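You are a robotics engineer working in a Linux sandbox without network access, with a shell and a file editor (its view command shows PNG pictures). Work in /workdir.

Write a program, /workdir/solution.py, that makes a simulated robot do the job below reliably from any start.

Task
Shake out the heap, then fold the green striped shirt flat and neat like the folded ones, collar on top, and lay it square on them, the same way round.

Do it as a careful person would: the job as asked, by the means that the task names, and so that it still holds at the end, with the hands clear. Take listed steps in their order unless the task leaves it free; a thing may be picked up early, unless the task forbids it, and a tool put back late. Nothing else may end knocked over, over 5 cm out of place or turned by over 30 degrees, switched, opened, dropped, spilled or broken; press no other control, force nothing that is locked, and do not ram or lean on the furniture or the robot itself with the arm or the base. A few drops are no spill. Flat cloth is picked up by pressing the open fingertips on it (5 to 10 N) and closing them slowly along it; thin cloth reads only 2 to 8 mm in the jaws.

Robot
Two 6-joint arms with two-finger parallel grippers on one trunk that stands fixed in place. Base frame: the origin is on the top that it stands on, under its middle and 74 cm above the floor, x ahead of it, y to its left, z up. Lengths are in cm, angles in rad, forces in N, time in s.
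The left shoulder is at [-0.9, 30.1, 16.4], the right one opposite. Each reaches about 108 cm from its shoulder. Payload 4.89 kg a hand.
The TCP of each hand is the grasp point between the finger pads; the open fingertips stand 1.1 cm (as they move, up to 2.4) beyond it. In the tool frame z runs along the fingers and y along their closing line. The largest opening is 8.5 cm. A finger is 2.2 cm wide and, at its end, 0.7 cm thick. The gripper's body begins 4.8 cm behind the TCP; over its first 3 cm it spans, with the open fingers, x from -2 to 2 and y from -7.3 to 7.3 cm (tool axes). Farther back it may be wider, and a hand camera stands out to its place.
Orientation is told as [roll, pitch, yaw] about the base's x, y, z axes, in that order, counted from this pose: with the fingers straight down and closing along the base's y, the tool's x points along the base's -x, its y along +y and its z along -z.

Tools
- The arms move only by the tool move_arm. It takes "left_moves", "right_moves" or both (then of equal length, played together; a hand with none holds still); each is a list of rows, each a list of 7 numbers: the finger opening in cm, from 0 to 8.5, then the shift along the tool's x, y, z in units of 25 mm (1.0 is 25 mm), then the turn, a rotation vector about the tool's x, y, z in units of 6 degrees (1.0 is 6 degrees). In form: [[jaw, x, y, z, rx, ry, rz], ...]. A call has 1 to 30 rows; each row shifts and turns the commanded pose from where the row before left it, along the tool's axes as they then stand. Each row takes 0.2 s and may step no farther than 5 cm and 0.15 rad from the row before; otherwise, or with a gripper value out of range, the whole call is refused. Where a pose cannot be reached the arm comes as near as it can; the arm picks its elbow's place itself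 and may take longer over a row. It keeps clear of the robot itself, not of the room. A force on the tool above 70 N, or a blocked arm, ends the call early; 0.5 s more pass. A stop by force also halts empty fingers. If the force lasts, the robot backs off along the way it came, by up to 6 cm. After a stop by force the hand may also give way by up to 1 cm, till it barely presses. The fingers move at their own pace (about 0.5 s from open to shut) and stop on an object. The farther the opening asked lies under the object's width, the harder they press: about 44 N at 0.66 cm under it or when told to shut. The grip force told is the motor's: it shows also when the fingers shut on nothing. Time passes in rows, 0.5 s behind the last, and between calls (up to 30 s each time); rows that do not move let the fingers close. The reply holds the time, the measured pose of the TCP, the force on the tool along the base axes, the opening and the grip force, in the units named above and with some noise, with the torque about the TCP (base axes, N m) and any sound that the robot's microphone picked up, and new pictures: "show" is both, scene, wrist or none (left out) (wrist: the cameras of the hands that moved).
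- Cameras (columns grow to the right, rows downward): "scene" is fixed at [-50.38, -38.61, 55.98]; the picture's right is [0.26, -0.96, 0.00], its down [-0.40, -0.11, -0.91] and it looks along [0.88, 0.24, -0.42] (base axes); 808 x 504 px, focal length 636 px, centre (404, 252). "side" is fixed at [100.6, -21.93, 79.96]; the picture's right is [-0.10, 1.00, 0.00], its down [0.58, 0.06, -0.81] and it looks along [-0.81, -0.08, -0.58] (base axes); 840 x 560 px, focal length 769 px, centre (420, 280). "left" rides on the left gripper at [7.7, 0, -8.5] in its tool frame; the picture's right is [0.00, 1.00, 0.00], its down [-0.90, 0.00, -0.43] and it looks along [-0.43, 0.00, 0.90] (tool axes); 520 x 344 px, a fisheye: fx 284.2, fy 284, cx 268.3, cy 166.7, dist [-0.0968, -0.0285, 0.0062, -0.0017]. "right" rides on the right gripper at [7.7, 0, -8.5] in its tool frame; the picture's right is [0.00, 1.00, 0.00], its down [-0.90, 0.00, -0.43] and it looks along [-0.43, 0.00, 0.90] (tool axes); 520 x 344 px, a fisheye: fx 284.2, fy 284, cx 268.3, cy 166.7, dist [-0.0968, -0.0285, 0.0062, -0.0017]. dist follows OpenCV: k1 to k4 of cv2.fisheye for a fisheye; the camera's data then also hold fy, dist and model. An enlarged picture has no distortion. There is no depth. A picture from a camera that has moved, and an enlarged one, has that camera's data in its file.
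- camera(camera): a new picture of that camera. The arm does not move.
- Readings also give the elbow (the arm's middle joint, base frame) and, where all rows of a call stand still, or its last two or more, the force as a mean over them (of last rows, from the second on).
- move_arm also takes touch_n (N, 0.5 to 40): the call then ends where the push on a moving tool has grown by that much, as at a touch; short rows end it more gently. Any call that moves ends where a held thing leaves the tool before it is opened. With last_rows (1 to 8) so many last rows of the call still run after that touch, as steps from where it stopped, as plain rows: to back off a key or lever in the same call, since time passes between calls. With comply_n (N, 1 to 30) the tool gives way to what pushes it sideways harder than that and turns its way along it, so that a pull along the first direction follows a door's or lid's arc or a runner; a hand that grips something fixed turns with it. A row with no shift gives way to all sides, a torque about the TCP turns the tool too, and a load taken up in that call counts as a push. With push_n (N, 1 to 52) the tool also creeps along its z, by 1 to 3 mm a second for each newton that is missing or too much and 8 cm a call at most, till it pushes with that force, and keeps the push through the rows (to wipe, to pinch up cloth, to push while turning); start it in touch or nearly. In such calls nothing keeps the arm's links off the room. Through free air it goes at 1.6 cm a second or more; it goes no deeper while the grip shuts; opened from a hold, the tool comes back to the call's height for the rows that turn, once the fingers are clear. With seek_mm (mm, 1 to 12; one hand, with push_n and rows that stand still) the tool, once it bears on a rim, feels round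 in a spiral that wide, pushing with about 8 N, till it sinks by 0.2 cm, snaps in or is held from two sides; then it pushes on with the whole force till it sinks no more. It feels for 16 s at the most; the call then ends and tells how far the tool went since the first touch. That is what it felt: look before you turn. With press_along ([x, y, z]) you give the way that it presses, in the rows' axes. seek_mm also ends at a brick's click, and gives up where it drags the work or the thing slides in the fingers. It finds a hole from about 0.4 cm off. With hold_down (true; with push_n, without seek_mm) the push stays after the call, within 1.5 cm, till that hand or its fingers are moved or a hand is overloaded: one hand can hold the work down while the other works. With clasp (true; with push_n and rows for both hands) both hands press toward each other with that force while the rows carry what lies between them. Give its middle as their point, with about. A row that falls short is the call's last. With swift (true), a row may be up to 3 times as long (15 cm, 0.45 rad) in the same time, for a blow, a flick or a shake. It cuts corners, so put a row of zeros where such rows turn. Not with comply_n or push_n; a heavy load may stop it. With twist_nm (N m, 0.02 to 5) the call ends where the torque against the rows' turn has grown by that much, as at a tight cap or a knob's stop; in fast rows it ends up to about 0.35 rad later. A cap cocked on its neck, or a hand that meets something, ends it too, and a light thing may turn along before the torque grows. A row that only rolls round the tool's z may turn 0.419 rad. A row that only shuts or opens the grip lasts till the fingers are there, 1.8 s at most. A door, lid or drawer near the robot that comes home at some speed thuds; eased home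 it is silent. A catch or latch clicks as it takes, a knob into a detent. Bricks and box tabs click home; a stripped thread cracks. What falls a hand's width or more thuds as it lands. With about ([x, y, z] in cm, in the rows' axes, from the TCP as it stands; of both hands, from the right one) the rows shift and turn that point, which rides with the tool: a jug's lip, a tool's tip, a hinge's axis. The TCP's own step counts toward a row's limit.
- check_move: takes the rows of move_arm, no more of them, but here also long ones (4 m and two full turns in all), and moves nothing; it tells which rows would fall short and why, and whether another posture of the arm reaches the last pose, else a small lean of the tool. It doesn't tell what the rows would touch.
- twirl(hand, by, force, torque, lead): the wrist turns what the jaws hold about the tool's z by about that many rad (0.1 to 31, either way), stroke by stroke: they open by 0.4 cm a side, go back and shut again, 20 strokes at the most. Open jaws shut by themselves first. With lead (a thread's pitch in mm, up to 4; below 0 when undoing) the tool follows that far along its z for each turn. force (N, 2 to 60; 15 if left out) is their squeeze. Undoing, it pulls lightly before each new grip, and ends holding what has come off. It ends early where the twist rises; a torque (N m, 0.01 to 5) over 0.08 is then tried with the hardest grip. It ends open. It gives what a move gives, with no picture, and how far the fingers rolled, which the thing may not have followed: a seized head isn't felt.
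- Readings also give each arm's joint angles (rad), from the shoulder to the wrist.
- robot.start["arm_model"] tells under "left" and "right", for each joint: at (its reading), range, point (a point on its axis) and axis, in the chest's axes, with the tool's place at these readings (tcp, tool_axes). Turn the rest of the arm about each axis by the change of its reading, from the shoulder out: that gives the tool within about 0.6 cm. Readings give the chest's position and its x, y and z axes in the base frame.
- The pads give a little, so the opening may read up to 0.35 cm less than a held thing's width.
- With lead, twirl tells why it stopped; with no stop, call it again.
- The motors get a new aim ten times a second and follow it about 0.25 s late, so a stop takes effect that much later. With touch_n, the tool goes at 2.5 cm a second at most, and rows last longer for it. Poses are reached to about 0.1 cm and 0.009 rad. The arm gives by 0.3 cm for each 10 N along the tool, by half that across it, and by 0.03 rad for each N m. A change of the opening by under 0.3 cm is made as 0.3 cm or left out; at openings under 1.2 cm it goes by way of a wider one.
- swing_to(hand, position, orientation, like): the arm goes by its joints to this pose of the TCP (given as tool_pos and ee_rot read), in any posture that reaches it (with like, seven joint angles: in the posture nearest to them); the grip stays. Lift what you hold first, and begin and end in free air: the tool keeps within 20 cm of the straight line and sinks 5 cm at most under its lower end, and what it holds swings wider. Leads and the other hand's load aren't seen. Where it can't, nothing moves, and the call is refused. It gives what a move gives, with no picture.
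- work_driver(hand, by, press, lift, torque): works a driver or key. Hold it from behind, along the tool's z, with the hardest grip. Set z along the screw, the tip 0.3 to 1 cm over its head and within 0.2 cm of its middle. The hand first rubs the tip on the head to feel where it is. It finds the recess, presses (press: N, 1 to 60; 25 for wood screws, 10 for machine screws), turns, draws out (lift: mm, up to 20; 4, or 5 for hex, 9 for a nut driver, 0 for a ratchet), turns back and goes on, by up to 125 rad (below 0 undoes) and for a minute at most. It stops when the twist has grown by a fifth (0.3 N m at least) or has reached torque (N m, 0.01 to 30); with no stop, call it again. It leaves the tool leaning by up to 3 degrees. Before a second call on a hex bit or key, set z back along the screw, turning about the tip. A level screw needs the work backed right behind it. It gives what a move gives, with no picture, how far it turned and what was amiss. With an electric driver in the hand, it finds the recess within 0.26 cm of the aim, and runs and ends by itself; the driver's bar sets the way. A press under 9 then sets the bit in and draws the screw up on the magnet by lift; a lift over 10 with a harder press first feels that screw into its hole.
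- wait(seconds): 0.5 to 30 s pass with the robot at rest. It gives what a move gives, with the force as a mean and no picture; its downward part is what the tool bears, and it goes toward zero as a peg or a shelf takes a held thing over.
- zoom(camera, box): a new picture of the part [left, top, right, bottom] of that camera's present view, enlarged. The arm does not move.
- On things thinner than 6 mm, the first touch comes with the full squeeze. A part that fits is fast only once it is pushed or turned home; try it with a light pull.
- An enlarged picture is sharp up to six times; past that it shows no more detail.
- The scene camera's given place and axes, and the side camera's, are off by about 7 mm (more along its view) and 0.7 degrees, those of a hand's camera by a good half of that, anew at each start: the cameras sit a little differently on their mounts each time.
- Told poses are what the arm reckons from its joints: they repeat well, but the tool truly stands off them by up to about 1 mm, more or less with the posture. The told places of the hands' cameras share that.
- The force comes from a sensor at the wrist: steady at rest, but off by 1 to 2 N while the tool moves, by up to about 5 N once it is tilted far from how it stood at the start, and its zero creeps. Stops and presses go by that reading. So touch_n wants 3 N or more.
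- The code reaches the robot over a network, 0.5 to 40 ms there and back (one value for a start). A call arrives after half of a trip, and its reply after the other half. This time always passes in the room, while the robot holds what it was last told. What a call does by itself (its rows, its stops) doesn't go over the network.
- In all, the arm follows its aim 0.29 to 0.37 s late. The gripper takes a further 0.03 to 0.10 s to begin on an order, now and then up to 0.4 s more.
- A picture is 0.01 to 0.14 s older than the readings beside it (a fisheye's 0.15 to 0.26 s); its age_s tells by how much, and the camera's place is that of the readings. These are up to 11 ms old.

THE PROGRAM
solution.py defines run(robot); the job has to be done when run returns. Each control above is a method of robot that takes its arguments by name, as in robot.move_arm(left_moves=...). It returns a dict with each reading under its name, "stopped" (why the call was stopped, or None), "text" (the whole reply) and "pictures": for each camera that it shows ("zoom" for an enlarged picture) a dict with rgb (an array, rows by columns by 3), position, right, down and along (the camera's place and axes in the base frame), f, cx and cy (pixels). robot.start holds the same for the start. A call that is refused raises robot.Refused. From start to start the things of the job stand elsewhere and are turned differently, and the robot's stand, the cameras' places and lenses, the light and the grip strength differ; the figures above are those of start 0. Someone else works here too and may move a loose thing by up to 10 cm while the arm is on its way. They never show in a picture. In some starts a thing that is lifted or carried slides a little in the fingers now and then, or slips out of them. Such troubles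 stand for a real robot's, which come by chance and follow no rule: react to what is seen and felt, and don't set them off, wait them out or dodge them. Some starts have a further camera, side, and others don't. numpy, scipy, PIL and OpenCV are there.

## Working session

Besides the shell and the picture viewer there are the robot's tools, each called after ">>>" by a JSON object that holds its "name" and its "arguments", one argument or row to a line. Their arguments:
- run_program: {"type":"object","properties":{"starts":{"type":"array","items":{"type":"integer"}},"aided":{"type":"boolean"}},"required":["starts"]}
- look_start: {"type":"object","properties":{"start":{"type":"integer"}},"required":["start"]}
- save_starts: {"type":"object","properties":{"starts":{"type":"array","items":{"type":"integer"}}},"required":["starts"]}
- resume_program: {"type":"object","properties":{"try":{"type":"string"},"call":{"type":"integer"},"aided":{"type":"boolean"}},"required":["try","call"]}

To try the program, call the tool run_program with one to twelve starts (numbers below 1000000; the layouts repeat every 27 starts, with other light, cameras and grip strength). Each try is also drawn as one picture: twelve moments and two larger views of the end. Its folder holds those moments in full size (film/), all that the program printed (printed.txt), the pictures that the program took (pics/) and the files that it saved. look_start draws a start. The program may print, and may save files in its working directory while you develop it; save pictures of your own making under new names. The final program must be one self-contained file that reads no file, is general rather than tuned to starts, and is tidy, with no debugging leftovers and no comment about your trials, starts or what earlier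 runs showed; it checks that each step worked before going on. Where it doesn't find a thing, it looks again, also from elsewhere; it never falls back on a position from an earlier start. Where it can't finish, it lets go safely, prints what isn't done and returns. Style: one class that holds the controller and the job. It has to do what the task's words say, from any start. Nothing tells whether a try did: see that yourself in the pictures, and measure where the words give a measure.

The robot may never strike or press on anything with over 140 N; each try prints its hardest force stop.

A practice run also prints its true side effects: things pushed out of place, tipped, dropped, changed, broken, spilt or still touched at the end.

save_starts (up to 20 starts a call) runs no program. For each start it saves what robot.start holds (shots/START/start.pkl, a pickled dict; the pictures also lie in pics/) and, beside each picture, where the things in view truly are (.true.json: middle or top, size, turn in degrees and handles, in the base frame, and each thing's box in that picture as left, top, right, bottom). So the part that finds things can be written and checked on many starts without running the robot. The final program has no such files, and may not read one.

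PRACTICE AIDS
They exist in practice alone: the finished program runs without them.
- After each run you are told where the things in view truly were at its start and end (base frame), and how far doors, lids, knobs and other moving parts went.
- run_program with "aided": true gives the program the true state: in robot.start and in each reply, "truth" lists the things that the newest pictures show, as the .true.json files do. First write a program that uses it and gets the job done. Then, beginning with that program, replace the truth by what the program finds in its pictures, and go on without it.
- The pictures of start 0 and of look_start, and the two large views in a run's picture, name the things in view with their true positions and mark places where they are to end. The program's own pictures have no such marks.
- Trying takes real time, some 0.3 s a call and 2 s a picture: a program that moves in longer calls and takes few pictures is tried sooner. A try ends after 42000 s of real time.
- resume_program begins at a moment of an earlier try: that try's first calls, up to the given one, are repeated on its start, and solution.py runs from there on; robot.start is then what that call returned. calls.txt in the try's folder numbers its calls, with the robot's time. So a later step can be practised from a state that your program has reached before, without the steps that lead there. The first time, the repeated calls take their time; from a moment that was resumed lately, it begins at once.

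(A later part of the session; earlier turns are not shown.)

```bash
cd /workdir; cat src/a_geometry.py
```

```text
"""Shake out a striped shirt, fold it and lay it on the pile of folded ones.

Both hands lift the shirt by two tips of the heap, shake it and lay it down. They take it again by the hem and spread it
face up, then across its middle and lay it down doubled. Last they pinch it along one side, drape it on the pile so that
both sides end up underneath, and pat it flat. A look from above after every step decides what comes next.
Lengths are in cm, angles in rad.
"""
import contextlib
import itertools
from types import SimpleNamespace

import cv2
import numpy as np
from scipy import ndimage, optimize
from scipy.spatial.transform import Rotation

# The robot. The left arm is the mirror image of the right one.
HANDS = ("left", "right")
UP = np.array([0.0, 0.0, 1.0])
TOOL_DOWN = np.diag([-1.0, 1.0, -1.0])
MIRROR = {"left": np.array([1.0, -1.0, 1.0]), "right": np.ones(3)}
BASE = np.array([6.0, -42.0, 16.39])
UPPER_ARM, FOREARM, WRIST_SIDE, WRIST_LINK, TOOL_LENGTH, ARM_SIDE = 42.5, 39.2, 12.7, 10.0, 24.2, 13.4
JOINT_LOW = np.array([-2.9, -1.6, 0.33, -1.08, 0.3, -2.97])
JOINT_HIGH = np.array([2.9, 1.9, 2.8, 4.7, 2.84, 2.97])
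CAMERA, MIDDLE = np.array([7.7, 0.0, -8.5]), np.array([30.0, 0.0])
# The right hand's place and lean for a view of the table ahead of the robot and behind it.
SURVEYS = (((40, -22, 52), 0.44), ((32, -22, 58), 0.88))
# Capsules: base, shoulder, upper arm, elbow, forearm, three wrist links, camera, knuckles, fingers.
RADII = np.array([9.5, 9.0, 8.0, 8.0, 5.0, 4.7, 4.7, 4.5, 2.7, 2.3, 1.9])
MARGINS = np.array([0.5, 0.5, 0.5, 0.5, 1.2, 1.2, 0.5, 0, 0, 0, 2.5])
# How far the axes of the capsules, from the elbow to the knuckles, keep from the table and from the pile.
OFF_TABLE, OFF_PILE = np.array([9, 5.5, 5, 5, 4.5, 2.3, 1.5]), np.array([10, 7, 6.5, 6.5, 5, 2.7, 2])
# The post between the arms: foot, plate, mast and head.
POST = np.array([[[0, 0, 0], [0, 0, 4]], [[-9, 0, 10], [8, 0, 10]], [[0, 0, 10], [-16, 0, 80]],
                 [[-15, 0, 86], [-17, 0, 95]]], float)
POST_RADII = np.array([5.0, 3.0, 3.0, 9.0])


def vec(*a):
    return np.array(a, float)


def dot(a, b):
    return (a * b).sum(-1)


def unit(a):
    return a / (np.linalg.norm(a, axis=-1, keepdims=True) + 1e-9)


def heading(angle):
    return np.stack([np.cos(angle), np.sin(angle)], -1)


def bearing(d):
    return np.arctan2(d[..., 1], d[..., 0])


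def wrap(angle):
    return (angle + np.pi) % (2 * np.pi) - np.pi


def at(xy, z):
    xy = np.asarray(xy, float)[..., :2]
    return np.concatenate([xy, np.broadcast_to(np.asarray(z, float)[..., None], xy.shape[:-1] + (1,))], -1)


def turned(v, axis, angle):
    c, s = np.cos(angle)[..., None], np.sin(angle)[..., None]
    return v * c + np.cross(axis, v) * s + axis * dot(axis, v)[..., None] * (1 - c)


def tip_reach(jaw):
    """How far the fingertips stand beyond the TCP at this opening."""
    return 2.4 - 5.7 * (1 - np.sqrt(1 - ((np.asarray(jaw) / 2 - 0.52) / 5.7) ** 2))


def tool_axes(azimuth, lean=0.0, roll=0.0, flip=1.0):
    """Fingers down and closing along the azimuth; lean tilts about the closing line, roll moves the wrist along it."""
    azimuth, lean, roll, flip = np.broadcast_arrays(*(np.asarray(a, float) for a in (azimuth, lean, roll, flip)))
    y = at(heading(azimuth), 0.0)
    ridge = np.cross(UP, y)
    z = turned(turned(-UP + 0 * y, y, lean), ridge, roll)
    y = turned(y, ridge, roll) * flip[..., None]
    return np.stack([np.cross(y, z), y, z], -1)


def inverse(hand, p, R):
    """Joint angles (elbow up) for TCP poses, and how far each pose is inside the arm's range."""
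    m = MIRROR[hand]
    p, tx, tz = np.broadcast_arrays(p * m, R[..., 0] * m, R[..., 2] * m)
    w3 = p - TOOL_LENGTH * tz - BASE
    r = np.hypot(w3[..., 0], w3[..., 1])
    q1 = wrap(bearing(w3) - np.arcsin(np.clip(ARM_SIDE / r, -1, 1)))
    f = at(heading(q1), 0.0)
    side = np.cross(UP, f)
    pitch = np.arctan2(-dot(tz, f), -tz[..., 2])
    e = np.cos(pitch)[..., None] * f - np.sin(pitch)[..., None] * UP
    w1 = w3 - WRIST_LINK * e
    a, b = dot(w1, f), w1[..., 2]
    c3 = (a * a + b * b - UPPER_ARM ** 2 - FOREARM ** 2) / (2 * UPPER_ARM * FOREARM)
    q3 = np.arccos(np.clip(c3, -1, 1))
    q2 = np.arctan2(a, b) - np.arctan2(FOREARM * np.sin(q3), UPPER_ARM + FOREARM * np.cos(q3))
    q5 = np.arccos(np.clip(dot(tz, side), -1, 1))
    q6 = np.arctan2(dot(tx, np.cross(e, tz)), -dot(tx, e))
    q = np.stack([q1, q2, q3, q2 + q3 - pitch, q5, q6], -1)
    room = np.minimum(30 * np.minimum(q - JOINT_LOW, JOINT_HIGH - q).min(-1), r - ARM_SIDE - 2.5)
    return q, room


def forward(hand, q):
    """TCP position, tool axes and the end points of the capsules around the links."""
    q2, q3, q4, q5, q6 = (q[..., i:i + 1] for i in range(1, 6))
    f = at(heading(q[..., 0]), 0.0)
    side = np.cross(UP, f)
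    b = BASE + 0 * f
    elbow = b + UPPER_ARM * (np.sin(q2) * f + np.cos(q2) * UP)
    w1 = elbow + FOREARM * (np.sin(q2 + q3) * f + np.cos(q2 + q3) * UP) + (ARM_SIDE - WRIST_SIDE) * side
    pitch = q2 + q3 - q4
    e = np.cos(pitch) * f - np.sin(pitch) * UP
    w2 = w1 + WRIST_SIDE * side
    w3 = w2 + WRIST_LINK * e
    tz = -(np.sin(pitch) * f + np.cos(pitch) * UP) * np.sin(q5) + side * np.cos(q5)
    tx = -e * np.cos(q6) + np.cross(e, tz) * np.sin(q6)
    ty = np.cross(tz, tx)
    p = w3 + TOOL_LENGTH * tz
    ends = [(b - 14 * UP, b + UP), (b, b + 14.5 * side), (b + 13.8 * side, elbow + 13.8 * side),
            (elbow + 14.5 * side, elbow + side), (elbow + 0.7 * side, w1), (w1 - 1.5 * side, w2),
            (w2 - 1.5 * e, w3), (w3 - 1.5 * tz, p - 11 * tz), (p - 9 * tz + 7 * tx, p - 10 * tz - 5 * tx),
            (p - 6.3 * tz - 5.1 * ty, p - 6.3 * tz + 5.1 * ty), (p - 5 * tz, p + tz)]
    m = MIRROR[hand]
    tx, tz = tx * m, tz * m
    return p * m, np.stack([tx, np.cross(tz, tx), tz], -1), np.stack([np.stack(c, -2) for c in ends], -3) * m


def capsule_gap(a, ra, b, rb):
    """Smallest gap between two sets of capsules (..., n, 2, 3)."""
    a, b = a[..., :, None, :, :].astype(np.float32), b[..., None, :, :, :].astype(np.float32)
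    mul = lambda x, y: np.einsum("...i,...i->...", x, y)
    u, v, w = a[..., 1, :] - a[..., 0, :], b[..., 1, :] - b[..., 0, :], a[..., 0, :] - b[..., 0, :]
    uu, uv, vv, uw, vw = mul(u, u), mul(u, v), mul(v, v), mul(u, w), mul(v, w)
    s = np.clip((uv * vw - vv * uw) / (uu * vv - uv * uv + 1e-2), 0, 1)
    t = np.clip((uv * s + vw) / (vv + 1e-6), 0, 1)
    s = np.clip((uv * t - uw) / (uu + 1e-6), 0, 1)
    d = w + s[..., None] * u - t[..., None] * v
    return (np.sqrt(mul(d, d)) - ra[:, None] - rb).min((-1, -2))


def self_gap(links):
    """Gap of one arm to its own shoulder and to the post."""
    return np.minimum(capsule_gap(links[..., 6:, :, :], (RADII + MARGINS / 3)[6:], links[..., :3, :, :], RADII[:3]),
                      capsule_gap(links[..., 3:, :, :], RADII[3:], POST, POST_RADII))


def mutual_gap(a, b):
    return capsule_gap(a, RADII + MARGINS, b, RADII + MARGINS)


def stride(change):
    """The size of a change of both arms' joint angles; the joints near the hand count less."""
    return np.abs(change * (1, 1, 1, 0.6, 0.6, 0.3)).max((-1, -2))


def left_of(d):
    return np.stack([-d[..., 1], d[..., 0]], -1)


def place(frame, uv):
    """Points given along and across a frame (origin, axis), in the base frame."""
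    uv = np.asarray(uv, float)
    return frame[0] + uv[..., :1] * frame[1] + uv[..., 1:] * left_of(frame[1])


def local(frame, xy):
    d = xy[..., :2] - frame[0]
    return np.stack([dot(d, frame[1]), dot(d, left_of(frame[1]))], -1)


def mirrored(*uv):
    return np.array([(u, side * v) for u, v in uv for side in (1, -1)], float)


def outside(frame, half, xy):
    """How far points lie outside a rectangle; below zero inside it."""
    return (np.abs(local(frame, xy)) - half).max(-1)


def excess(x):
    return np.clip(x, 0, None)


def ring(centre, radius):
    return centre + radius * heading(np.arange(6) * np.pi / 3)
```

```bash
cd /workdir; cat src/d_job.py | head -520
```

```text
class ShirtFolder:
    """Moves the two arms and does the job."""

    def __init__(self, robot):
        self.robot, self.state = robot, dict(robot.start)
        self.jaw = {hand: min(8.5, self.state[f"{hand}_width"]) for hand in HANDS}
        self.table = self.pile = self.outline = None
        self.tilt, self.rest = dict.fromkeys(HANDS), {}
        self.random = np.random.default_rng(0)
        self.shaken, self.last = False, None
        self.misses = self.vain_shakes = self.spreads = self.drapes = self.knocks = 0

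    # Readings and motion

    def pose(self, hand):
        turn = Rotation.from_euler("xyz", self.state[f"{hand}_ee_rot"]).as_matrix()
        return np.array(self.state[f"{hand}_tool_pos"], float), turn @ TOOL_DOWN

    def joints(self, hand):
        return np.delete(np.array(self.state[f"{hand}_joint angles"], float), 2)

    def holds(self, hand):
        return self.jaw[hand] == 0 and self.state[f"{hand}_width"] > 0.1

    def thickness(self, hand):
        """How thick the held cloth would be without the squeeze."""
        return self.state[f"{hand}_width"] + 0.006 * self.state[f"{hand}_grasp_force"]

    def send(self, rows, **options):
        self.state.update(self.robot.move_arm(**{f"{hand}_moves": r for hand, r in rows.items()}, **options))
        self.jaw.update({hand: r[-1][0] for hand, r in rows.items()})
        stopped = self.state["stopped"]
        if stopped and "touch_n" not in options and "left the tool" not in stopped:
            self.knocks += "near the other arm" not in stopped
            raise RuntimeError(f"an arm was stopped ({stopped})")

    def follow(self, ways, step=4.6, turn=0.138, jaws=None, **options):
        """Play the poses (positions, axes) of the hands together; False if they did not get to the last."""
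        jaws = {**self.jaw, **(jaws or {})}
        count = len(next(iter(ways.values()))[0])
        path = {hand: [self.pose(hand)] for hand in ways}
        for i, pace in enumerate(np.broadcast_to(step, count)):
            moves = {hand: (*path[hand][-1], p[i] - path[hand][-1][0],
                            Rotation.from_matrix(path[hand][-1][1].T @ R[i]).as_rotvec())
                     for hand, (p, R) in ways.items()}
            n = int(max(max(np.linalg.norm(d) / pace, np.linalg.norm(w) / turn) for _, _, d, w in moves.values())) + 1
            for hand, (p, R, d, w) in moves.items():
                shares = np.arange(1, n + 1) / n
                path[hand] += [(p + f * d, R @ Rotation.from_rotvec(f * w).as_matrix()) for f in shares]
        scale = 3 if options.get("swift") else 1
        for first in range(1, len(next(iter(path.values()))), 30):
            goals = {hand: poses[first:first + 30] for hand, poses in path.items()}
            self.send({hand: self.rows(hand, poses, jaws[hand], scale) for hand, poses in goals.items()}, **options)
            if self.state["stopped"] or any(np.linalg.norm(self.pose(h)[0] - g[-1][0]) > 2.5 for h, g in goals.items()):
                return False
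        return True

    def rows(self, hand, poses, jaw, scale):
        (p, R), rows = self.pose(hand), []
        for goal, axes in poses:
            d, w = R.T @ (goal - p), Rotation.from_matrix(R.T @ axes).as_rotvec()
            d *= min(1, 4.98 * scale / (np.linalg.norm(d) + 1e-9))
            w *= min(1, 0.1495 * scale / (np.linalg.norm(w) + 1e-9))
            rows.append([float(jaw), *(d / 2.5).tolist(), *(w / np.radians(6)).tolist()])
            p, R = p + R @ d, R @ Rotation.from_rotvec(w).as_matrix()
        return rows

    def travel(self, goal, jaws=None):
        """Take the empty hands through free air to these joint angles."""
        for _ in range(6):
            corners = self.route(goal)
            q = np.vstack([np.linspace(a, b, 120) for a, b in zip(corners, corners[1:])])
            poses = {hand: forward(hand, q[:, k])[:2] for k, hand in enumerate(HANDS)}
            rows = np.max([np.maximum(np.linalg.norm(np.diff(p, axis=0), axis=1) / 4.3,
                                      Rotation.from_matrix(R[:-1].transpose(0, 2, 1) @ R[1:]).magnitude() / 0.128)
                           for p, R in poses.values()], 0).cumsum()
            i = [*np.searchsorted(rows, np.linspace(0, rows[-1], int(rows[-1]) + 2)[1:-1]), -1, -1]
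            if self.follow({hand: (p[i], R[i]) for hand, (p, R) in poses.items()}, 4.95, 0.149, jaws):
                return
        raise RuntimeError("an arm is held up")

    # Planning

    def ground(self, xy, margin=3.0):
        if self.pile is None:
            return np.zeros(xy.shape[:-1])
        return (PILE_TOP + 0.5) * (outside(self.pile, BOARD, xy) < margin)

    def clearance(self, xy):
        """How far places on the table are from its edges, from the pile and from the robot's feet."""
        feet = [np.linalg.norm(xy - (BASE * m)[:2], axis=-1) - 8 for m in MIRROR.values()]
        post = np.linalg.norm(xy, axis=-1) - 7
        return np.min([-outside(self.table, TABLE, xy), outside(self.pile, BOARD, xy), post, *feet], 0)

    def room(self, hand, q):
        """How clear an arm is of itself, the table, the pile and the room around the table, and its links."""
        links = forward(hand, q)[2]
        ends, radii = links[..., 3:10, :, :], RADII[3:10, None]
        gaps = [ends[..., 2] - OFF_TABLE[:, None]]
        if self.pile:
            spots = np.linspace(ends[..., 0, :], ends[..., 1, :], 7, axis=-2)
            to_pile = np.maximum(outside(self.pile, BOARD, spots), spots[..., 2] - PILE_TOP - 0.5)
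            gaps.append(to_pile - OFF_PILE[:, None])
        if self.table:
            to_wall = TABLE[1] - local(self.table, ends)[..., 1] - radii
            # Things hang on the wall higher up. An arm that is mounted close to it has its elbow's swing free.
            wanted = np.interp(ends[..., 2], (30, 45), (2, OVERHANG))
            mount = TABLE[1] - local(self.table, BASE * MIRROR[hand])[1]
            wanted[..., 0, :] = wanted[..., 1, 0] = min(OVERHANG, mount - ELBOW_SWING)
            gaps += [to_wall - wanted, ELBOW_ROOM - outside(self.table, TABLE, ends) - radii]
        return np.min([self_gap(links), 40 * (q[..., 1] + 0.5), *(gap.min((-1, -2)) for gap in gaps)], 0), links

    def parks(self, hand):
        """Postures in which an idle arm can wait, and their links."""
        now = self.joints(hand)
        q = np.array([now] + [[a, b, c, b + c, 1.57, now[5] / 2] for a in (-1.7, -1.3, -0.9, -0.5, 0, 0.5)
                              for b, c in ((0, 1.35), (0, 1.0), (0.35, 0.9))])
        gap, links = self.room(hand, q)
        usable = (gap > 0) & (links[:, -1, 1, 2] > 14)
        return q[usable], links[usable]

    def route(self, goal):
        """Corners of a free way for both arms in joint space, found by growing a tree from either end."""
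        ends = np.array([[self.joints(hand) for hand in HANDS], [goal.get(hand, self.joints(hand)) for hand in HANDS]])
        floors = [min(13, forward(hand, ends[:, k])[2][:, 8:, :, 2].min() - 1.5) for k, hand in enumerate(HANDS)]

        def gaps(q):
            """How clear the arms are of everything else, and of each other."""
            rooms, links = zip(*(self.room(hand, q[:, k]) for k, hand in enumerate(HANDS)))
            heights = [arm[:, 8:, :, 2].min((-1, -2)) - floor for arm, floor in zip(links, floors)]
            ranges = [inverse(hand, *forward(hand, q[:, k])[:2])[1] + 1 for k, hand in enumerate(HANDS)]
            return np.min([*rooms, *heights, *ranges], 0), mutual_gap(*links)

        def advance(a, b):
            """How far the arms get on the straight way from a to b, and whether that is all the way."""
            q = np.linspace(a, b, int(stride(b - a) / 0.06) + 2)
            room, apart = gaps(q)
            # Arms that are close to each other at an end of the way have to part as they move from there.
            wanted = np.minimum((end_apart + 8 * care * stride(q[:, None] - ends)).min(1), 1.3 + 2 * care)
            blocked = (room < min(1.3, *end_room) - 0.3) | (apart < wanted - 0.3)
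            return (q[max(0, blocked.argmax() - 2)], False) if blocked.any() else (b, True)

        def grow(tree, q):
            branch = min(tree, key=lambda branch: np.square(branch[-1] - q).sum())
            end, arrived = advance(branch[-1], q)
            tree.append(branch + [end])
            return arrived

        end_room, end_apart = gaps(ends)
        trees, q = [[[end]] for end in ends], ends[1]
        for n in range(1400):
            care = np.interp(n, (100, 400), (1, 0))
            grow(trees[n % 2], q)
            if grow(trees[1 - n % 2], trees[n % 2][-1][-1]):
                way, corners = trees[0][-1] + trees[1][-1][::-1], [0]
                while corners[-1] < len(way) - 1:
                    later = range(len(way) - 1, corners[-1] + 1, -1)
                    corners.append(next((i for i in later if advance(way[corners[-1]], way[i])[1]), corners[-1] + 1))
                return [way[i] for i in corners]
            q = ends[0] + self.random.random((2, 1)) * (ends[1] - ends[0]) - (0, 0.1, 0.2, 0.3, 0, 0)
            q += self.random.normal(0, min(0.8, 0.15 + 0.01 * n), (2, 6)) * (1, 0.6, 0.6, 0.6, 0.5, 0.3)
            q = np.where(self.random.random((2, 1)) < 0.25, ends[1 - n % 2], np.clip(q, JOINT_LOW, JOINT_HIGH))
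        raise RuntimeError("there is no free way for the arms")

    def choices(self, hand, track, k, layers):
        """Every tilt of a hand at every key of a track, for each layer (swivel, flip), with its cost."""
        R = tool_axes(track.azimuth[:, None] + layers[:, :1, None], TILTS[:, 0], TILTS[:, 1], layers[:, 1:, None])
        p = track.points[:, k, None] - tip_reach(0) * R[..., 2]
        q, gap = inverse(hand, p, R)
        gap[:, :2, (np.abs(TILTS) > (track.style.lean, 0)).any(1)] = -9
        live = (gap > 0).any(2).all(1)
        if not live.any():
            return None
        layers, R, p, q, gap = layers[live], R[live], p[live], q[live], gap[live]
        reached, links = gap > 0, np.zeros(gap.shape + (len(RADII), 2, 3), np.float32)
        room, links[reached] = self.room(hand, q[reached])
        gap[reached] = np.minimum(gap[reached], room)
        cost = crowding(gap) + track.weight[:, None] * ((R[..., :2, 2] + track.wrist[:, None]) ** 2).sum(-1)
        cost[:, 0] += PINCH_COST + 2.5 * np.abs(layers[:, :1]) + 0.03 * np.abs(q[:, 0, :, 5] - self.joints(hand)[5])
        jump = np.abs(q[:, 1:, :, None, ::5] - q[:, :-1, None, :, ::5]).max(-1)
        step = 0.5 * TILT_CHANGE + BARRED * ((jump > 1.2) | (TILT_CHANGE > 0.35))
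        step[:, 0] += BARRED * (TILT_CHANGE > 0)
        step += track.style.stiff * np.abs(TILTS[:, None, 0] - TILTS[:, 0])
        return SimpleNamespace(layers=layers, p=p, R=R, q=q, links=links, cost=cost, step=step)

    def plan_with(self, track, layers):
        """The poses along a track for the hands in this order (each with its layers), or None."""
        choices, ways, park, crossed = [], [], {}, 0
        for k, hand in enumerate(layers):
            choices.append(self.choices(hand, track, k, layers[hand]))
            ways.append(choices[-1] and cheapest(choices[-1]))
            if not ways[-1] or ways[-1].cost > BARRED / 2:
                return None
        if len(ways) == 1:
            idle = next(hand for hand in HANDS if hand not in layers)
            q, links = self.parks(idle)
            j = mutual_gap(ways[0].links, links[:, None]).min(1).argmax()
            park[idle], other = q[j], np.broadcast_to(links[j], ways[0].links.shape)
        else:
            for k in (0, 1, 0, 1) if mutual_gap(ways[0].links, ways[1].links).min() < 3 else ():
                ways[k] = cheapest(choices[k], ways[1 - k].links)
                if k and ways[k].total < BARRED / 2:
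                    break
            other = ways[1].links
            grip = {hand: way.p[1] for hand, way in zip(layers, ways)}
            crossed = excess(unit(grip["right"] - grip["left"])[1] - 0.3)
        cost = sum(way.cost for way in ways) + crowding(mutual_gap(ways[0].links, other)).sum() + 12 * crossed
        if cost > BARRED / 2:
            return None
        gaps, links = zip(*map(self.halfway, layers, ways))
        worst = min(np.min(gaps), mutual_gap(links[0], other[1:] if park else links[1]).min())
        if worst < -1.5:
            return None
        cost += 4 * excess(-worst) + self.snagging(track, (ways[0].links, other))
        return SimpleNamespace(cost=cost, track=track, park=park, ways=dict(zip(layers, ways)))

    def halfway(self, hand, way):
        """The arm's room and links midway between the keys."""
        u, _, v = np.linalg.svd(way.R[1:] + way.R[:-1])
        q, gap = inverse(hand, (way.p[1:] + way.p[:-1]) / 2, u @ v)
        room, links = self.room(hand, q)
        return np.minimum(gap + 1, room), links

    def snagging(self, track, arms):
        """The cost of hanging cloth that brushes the robot or is held beyond the table."""
        top = np.concatenate([track.points, track.points.mean(1, keepdims=True)], 1)[2:-2]
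        cloth = np.stack([top - UP, at(top, np.clip(top[..., 2] - track.style.length - 2, 0, None))], -2)
        gaps = [capsule_gap(cloth, np.full(top.shape[1], 3.0), arm[2:-2, :5], RADII[:5]) for arm in arms]
        gaps.append(capsule_gap(cloth, np.full(top.shape[1], 3.0), POST, POST_RADII))
        return 0.08 * excess(-np.min(gaps, 0)).sum() + 0.02 * excess(outside(self.table, TABLE, top)).sum()

    def plan(self, track):
        """The best plan for a track with either hand at either end, or None."""
        plans, tips = [], np.linspace(track.points[:-1], track.points[1:], 6)
        if (tips[..., 2] < self.ground(tips)).any():
            return None
        for swivels in filter(len, (track.style.swivels[:1], track.style.swivels[1:])):
            swivels = {track.style.swivels[0], *swivels}
            layers = np.array([(swivel, flip) for swivel in swivels for flip in (1, -1)])
            for hands in itertools.permutations(HANDS, track.points.shape[1]):
                plans.append(self.plan_with(track, dict.fromkeys(hands, layers)))
            if any(plan and plan.cost < 6 for plan in plans):
                break
        return min(filter(None, plans), key=lambda plan: plan.cost, default=None)

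    def places(self, footprint):
        """Frames all over the table, and how badly a footprint (u, v, clearance, weight), mirrored in v, fits there."""
        xy = grid(-10, 80, -70, 71, 3.0).reshape(-1, 2)
        xy, axes = xy[self.clearance(xy) > 5], heading(np.radians(np.arange(0, 360, 15)))
        frames = np.repeat(xy, len(axes), 0)[:, None], np.tile(axes, (len(xy), 1))[:, None]
        footprint = np.vstack([footprint, np.multiply(footprint, (1, -1, 1, 1))])
        return frames, excess(footprint[:, 2] - self.clearance(place(frames, footprint[:, :2]))) @ footprint[:, 3]

    def best_place(self, frames, misfit, guess, tracks, tries=150):
        """The plan for the last of the tracks that a frame gives, at the frame where all of them go best."""
        guess, found = misfit + guess, []
        for _ in range(tries):
            i = guess.argmin()
            if len(found) == 6 or found and guess[i] > min(cost for cost, _ in found):
                break
            frame = frames[0][i, 0], frames[1][i, 0]
            alike = (np.linalg.norm(frames[0][:, 0] - frame[0], axis=1) < 7) & (frames[1][:, 0] @ frame[1] > 0.95)
            guess[alike] += 4
            guess[i] = np.inf
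            wanted = tracks(frame)
            plans = list(itertools.takewhile(bool, map(self.plan, wanted)))
            if len(plans) == len(wanted):
                plans[-1].frame, plans[-1].total = frame, misfit[i] + 0.5 * sum(plan.cost for plan in plans)
                found.append((plans[-1].total, plans[-1]))
        return min(found, key=lambda f: f[0], default=(0, None))[1]

    # Seeing

    def viewpoint(self, points, z):
        """The hand and the posture for a view of these points that neither arm nor fingers hide.

        For a camera whose mount is not measured yet, a posture with the hand turned round comes first.
        """
        middle, best = (points.min(0) + points.max(0)) / 2, (np.inf,)
        offsets = np.vstack([np.zeros(2), 14 * heading(np.arange(6) * np.pi / 3)])
        eyes = np.repeat([at(middle + offset, height) for offset in offsets for height in (58, 48)], 12, 0)
        aim = Rotation.from_rotvec(np.cross(-UP, unit(at(middle, z) - eyes))).as_matrix()
        R = aim @ tool_axes(np.arange(len(eyes)) * np.pi / 6, 0.26)
        index, steps = np.arange(len(eyes))[:, None], np.arange(2, 11)
        turns = index - index % 12 + (index + steps) % 12
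        sight = np.stack(np.broadcast_arrays(eyes[:, None], at(points, z)), -2)
        x, y, depth = np.einsum("npi,nij->jnp", unit(sight[..., 1, :] - sight[..., 0, :]), R)
        pitch = np.arctan2(-x, depth)
        unseen = excess(-0.1 - pitch) + excess(pitch - np.where(np.abs(y) < 0.22, 0.9, 0.6))
        for hand, idle in (HANDS, HANDS[::-1]):
            q, gap = inverse(hand, eyes - R @ CAMERA, R)
            room, links = self.room(hand, q)
            parks, parked = self.parks(idle)
            own = np.minimum(capsule_gap(sight[:, :, None], np.zeros(1), links[:, None, :6], RADII[:6]),
                             capsule_gap(sight[:, :, None], np.zeros(1), POST, POST_RADII))
            other = capsule_gap(sight[:, None, :, None], np.zeros(1), parked[:, None], RADII)
            cost = (BARRED * (np.minimum(gap, room) < 1) + 12 * unseen.sum(1) + 0.4 * np.clip(2 - own, 0, 6).sum(1)
                    + 0.1 * np.linalg.norm(eyes[:, :2] - middle, axis=1) + 0.25 * np.abs(q - self.joints(hand)).max(1))
            cost = (cost[:, None] + BARRED * (mutual_gap(links[:, None], parked) < 3)
                    + 0.4 * np.clip(4 - other, 0, 8).sum(2) + 0.2 * np.abs(parks - self.joints(idle)).max(1))
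            second = cost[turns] + 5 * (1 + np.cos(steps * np.pi / 6))[:, None]
            total = cost + 0.3 * np.minimum(second.min(1), 30) * (self.tilt[hand] is None)
            i, j = np.unravel_index(total.argmin(), total.shape)
            if total[i, j] < best[0]:
                views = [turns[i, second[i, :, j].argmin()], i] if self.tilt[hand] is None else [i]
                best = total[i, j], hand, [{hand: q[n], idle: parks[j]} for n in views if cost[n, j] < BARRED]
        return best[1:] if best[0] < BARRED else self.viewpoint(points + 0.2 * (MIDDLE - middle), z)

    def look(self, points, z=0.0):
        """A picture of these points from above, corrected for the way its camera sits on the mount."""
        (hand, postures), pictures = self.viewpoint(points, z), []
        for posture in postures:
            self.travel(posture, dict.fromkeys(HANDS, 8.5))
            pictures.append(self.picture(hand))
        if len(pictures) == 2:
            self.tilt[hand] = mount_error(pictures, at(points.mean(0) + grid(-26, 26, -26, 26, 0.4), z).reshape(-1, 3))
        return pictures[-1] if self.tilt[hand] is None else tilted(pictures[-1], self.tilt[hand])

    def picture(self, hand):
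        return self.robot.camera(camera=hand)["pictures"][hand]

    def lookouts(self):
        """Places spread over the table, from which to look for a thing that is missing."""
        return sorted(place(self.table, TABLE * [(0, 0), (0.5, 0.5), (0.5, -0.5), (-0.5, 0.5), (-0.5, -0.5)]),
                      key=lambda xy: np.linalg.norm(xy - MIDDLE))

    def survey(self):
        """Find the table, the pile and roughly the heap."""
        pictures = []
        for p, lean in SURVEYS:
            self.travel({hand: inverse(hand, p * MIRROR[hand], tool_axes(np.pi / 2, lean))[0] for hand in HANDS})
            pictures += map(self.picture, HANDS)
        self.table = find_table([top_view(picture, MIDDLE, 90, 0, 0.5) for picture in pictures])
        self.pile = max((match(top_view(p, vec(25, 0), 55, PILE_TOP, 0.5), PACKAGE) for p in pictures),
                        key=lambda found: found[1])[0]
        self.find_pile()
        heaps = [view.points.mean(0) for view in map(self.shirt_in, pictures) if view]
        self.outline = ring(np.mean(heaps, 0) if heaps else MIDDLE, 15)

    def find_pile(self, shirt=None):
        """Measure the pile from above, leaving out the frame of a shirt that lies near it."""
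        for spot in [self.pile[0], *self.lookouts()]:
            for _ in range(2):
                view = top_view(self.look(ring(spot, 15), PILE_TOP), spot, 36, PILE_TOP)
                if shirt:
                    keep_only(view, view.mask & (outside(shirt, vec(12, 20), seen_at(view, 1.0)) > 0))
                frame, score = match(view, PACKAGE)
                if score > 0.72 and np.linalg.norm(frame[0] - spot) < 6:
                    self.pile = frame
                    return
                if score < 0.55:
                    break
                spot = frame[0]
        raise RuntimeError("the pile is not to be found")

    def shirt_in(self, picture):
        """The top view of the shirt alone, or None if the picture does not show it."""
        centre = MIDDLE
        for half, cell in ((70, 0.5), (36, CELL)):
            view = top_view(picture, centre, half, 0.5, cell)
            pile = np.minimum(*(outside(self.pile, FOLDED, xy) for xy in (view.xy, seen_at(view, PILE_TOP))))
            pieces = blobs(keep_only(view, view.mask & (pile > 1.5) & (outside(self.table, TABLE, view.xy) < 12)), 50)
            if not pieces:
                return None
            points = keep_only(view, pieces[0]).points
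            centre = (points.min(0) + points.max(0)) / 2
        return view

    def find_shirt(self):
        """The top view of the shirt from straight above it, or None if it is nowhere on the table."""
        for outline in [self.outline] + [ring(spot, 25) for spot in self.lookouts()]:
            for _ in range(3):
                picture = self.look(outline)
                frame, score = match(top_view(picture, self.pile[0], 28, PILE_TOP, 0.5), PACKAGE)
                if score > 0.75 and 2.5 < np.linalg.norm(frame[0] - self.pile[0]) < 13:
                    self.pile = frame
                view = self.shirt_in(picture)
                if view is None:
                    break
                self.outline = view.points[(view.points @ heading(np.arange(8) * np.pi / 4).T).argmax(0)]
                if np.abs(self.outline.min(0) + self.outline.max(0) - outline.min(0) - outline.max(0)).max() < 18:
                    return view
                outline = self.outline
        return None

    # Handling cloth

    def descend(self, plan, jaw, rise):
        """Bring the fingertips down to this far above the plan's grips; False if something stops them much higher."""
        ways = plan.ways
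        self.travel({**plan.park, **{hand: way.q[0] for hand, way in ways.items()}}, dict.fromkeys(ways, jaw))
        self.rest = {hand: self.state[f"{hand}_contact_force"][2] for hand in ways}
        shorter = tip_reach(0) - tip_reach(jaw)
        goals = {hand: way.p[1] + (rise + 1.1 * abs(way.R[1][2, 0])) * UP + shorter * way.R[1][:, 2]
                 for hand, way in ways.items()}
        self.follow({hand: ([goals[hand]], [way.R[1]]) for hand, way in ways.items()}, touch_n=10)
        return all(np.linalg.norm(self.pose(hand)[0] - goals[hand]) < 2.2 for hand in ways)

    def pinch(self, plan):
        """Press the open fingertips on the cloth and close them along it; True if every hand has enough of it."""
        style, ways = plan.track.style, plan.ways
        jaw, push = style.jaw + 0.8 * min(self.misses, 2), style.push + min(self.misses, 2)
        if not self.descend(plan, jaw, 0.6):
            return False
        for _ in range(5):
            self.send({hand: [[jaw, 0, 0, 0, 0, 0, 0]] * 4 for hand in ways}, push_n=push)
            if all(self.state[f"{hand}_contact_force"][2] - self.rest[hand] > 0.55 * push for hand in ways):
                break
        openings, rows = [*np.arange(jaw - 0.8, 1.0, -0.8), 0, 0], {}
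        for hand in ways:
            # Where the jaws close along the line between the hands, the inner finger stays in its place.
            (p, R), middle = self.pose(hand), plan.track.points[0].mean(0)
            inward = np.cos(style.closing) * R[:, 1] @ unit(middle - at(p, middle[2]))
            aside = inward * (jaw / 2 - 0.3) / 2.5 / (len(openings) - 1)
            rows[hand] = [[float(opening), 0.12 * (-1) ** k, float(aside * (k > 0)), -0.01, 0, 0, 0]
                          for k, opening in enumerate(openings)]
        self.send(rows)
        return all(self.holds(hand) and (self.thickness(hand) > style.thin or self.misses > 1) for hand in ways)

    def carry(self, plan, keys, **options):
        """Take the hands through keys of a plan. Returns the keys that are left if a hand loses the cloth."""
        keys, holding = list(keys), [hand for hand in plan.ways if self.holds(hand)]
        while keys:
            if self.follow({hand: (way.p[keys], way.R[keys]) for hand, way in plan.ways.items()}, **options):
                return []
            away = sum(np.linalg.norm(way.p[keys] - self.pose(hand)[0], axis=1) for hand, way in plan.ways.items())
            keys = keys[away.argmin() + 1:]
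            if not all(map(self.holds, holding)):
                break
        return keys

    def let_go(self, plan, key=-1):
        """Open the fingers, draw them out of the cloth and go to a key of the plan."""
        ways, jaws = {}, {}
        for hand, way in plan.ways.items():
            p, R = self.pose(hand)
            ways[hand] = [p - back * R[:, 2] for back in (0.3, 0.6, 0.9, 3)] + [way.p[key]], [R] * 4 + [way.R[key]]
            jaws[hand] = min(8.5, max(2.5, self.state[f"{hand}_width"] + 1.8))
        self.follow(ways, 3.5, jaws=jaws)

    def take(self, plan):
        """Pinch the cloth and bring it to where it hangs; False, with empty hands, if that fails."""
        self.misses += 1 if not self.pinch(plan) else -self.misses
        if self.misses:
            self.let_go(plan, 0)
            return False
        keys = range(2, plan.track.hang + 1)
        left = self.carry(plan, keys, step=4.8)
        if all(map(self.holds, plan.ways)):
            return True
        if plan.track.style in (HALVE, DRAPE):
            self.carry(plan, range(keys.stop - len(left) - 1, 1, -1))
            self.let_go(plan, 0)
        else:
            self.lay(plan, keys.stop - len(left))
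        return False

    def lay(self, plan, first=None):
        """Lay the cloth down along the rest of the plan and let go."""
        keys = range(first or plan.track.hang + 1, len(plan.track.points) - 1)
        while keys:
            keys = self.carry(plan, keys, step=plan.track.style.speed)
        self.last, self.outline = plan.track.style, place(plan.frame, plan.track.style.outline)
        self.let_go(plan)

    def release(self):
        """Lower what the hands still hold, open them and raise them."""
        def shift(hands, rise, **options):
            self.follow({hand: ([self.pose(hand)[0] + rise * UP], [self.pose(hand)[1]]) for hand in hands}, **options)

        holding = list(filter(self.holds, HANDS))
        if holding:
            with contextlib.suppress(RuntimeError, self.robot.Refused):
                shift(holding, min(0, PILE_TOP + 7 - min(self.pose(hand)[0][2] for hand in holding)), touch_n=10)
        low = [hand for hand in HANDS if hand in holding or self.pose(hand)[0][2] < 13]
        if low:
            with contextlib.suppress(RuntimeError, self.robot.Refused):
                shift(low, 0, jaws=dict.fromkeys(low, 4.0))
                shift(low, 8)

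    # The job

    def drag(self, view, grips):
        """Slide the shirt with one hand to where these two grips are easy to reach; False if there is no way to."""
        core = view.xy.reshape(-1, 2)[ndimage.distance_transform_edt(view.mask).argmax()]
        shifts = grid(-24, 25, -24, 25, 3.0).reshape(-1, 1, 2)
        frames = core + shifts, np.broadcast_to(vec(1, 0), shifts.shape)
        misfit = (0.3 * excess(3 - self.clearance(self.outline + shifts)).sum(1)
                  + 0.3 * excess(8 - self.clearance(core + shifts * np.linspace(0, 1, 5)[:, None])).sum(1)
                  + 0.04 * np.linalg.norm(shifts[:, 0], axis=1)
                  + 0.15 * np.abs(shifts[:, 0] @ unit(grips[1] - grips[0])))
        floor = 1.0 + self.ground(core, -3.5)
        plan = self.best_place(frames, misfit, effort(grips + shifts), lambda frame: [
            pinch_track(SHAKE, grips + frame[0] - core),
            hand_track(DRAG, core[None], floor, [at([core], floor + 1.5), at([frame[0]], 2.5), at([frame[0]], 1.5)],
                       [0.0] * 3, np.zeros(2))])
        if not plan or np.linalg.norm(plan.frame[0] - core) < 4:
            return False
        if self.take(plan):
            self.lay(plan)
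        return True

    def shake(self, grips, floor, safe, widest, front_up=False):
        """Lift the shirt by two points, stretch and shake it and lay it down; False if there is no way to.

        The hands part to the safe span, and on to the widest one unless the cloth gets taut before. With front_up, the
        first grip ends on the left.
        """
        def track(frame, span):
            ends = place(frame, [(12, span / 2), (12, -span / 2)])
            ends = ends if front_up or effort(grips, ends) < effort(grips, ends[::-1]) else ends[::-1]
            return lay_track(SHAKE, grips, floor, ends, frame[1], slack=max(0.1, span - safe))

        if not self.plan(pinch_track(SHAKE, grips, floor)):
            return False
        hem = 12 - SHAKE.laid[self.shaken]
        body = [(u, v, 2, 0.6) for u in np.linspace(hem + 7, 12, 3) for v in (4, 11)]
        rim = [(hem + 1, v, 3, 1.2) for v in (3, 10, 16)] + [(hem + 7, 17, 1, 0.6), (hem - 3, 15, 0, 0.2)]
```

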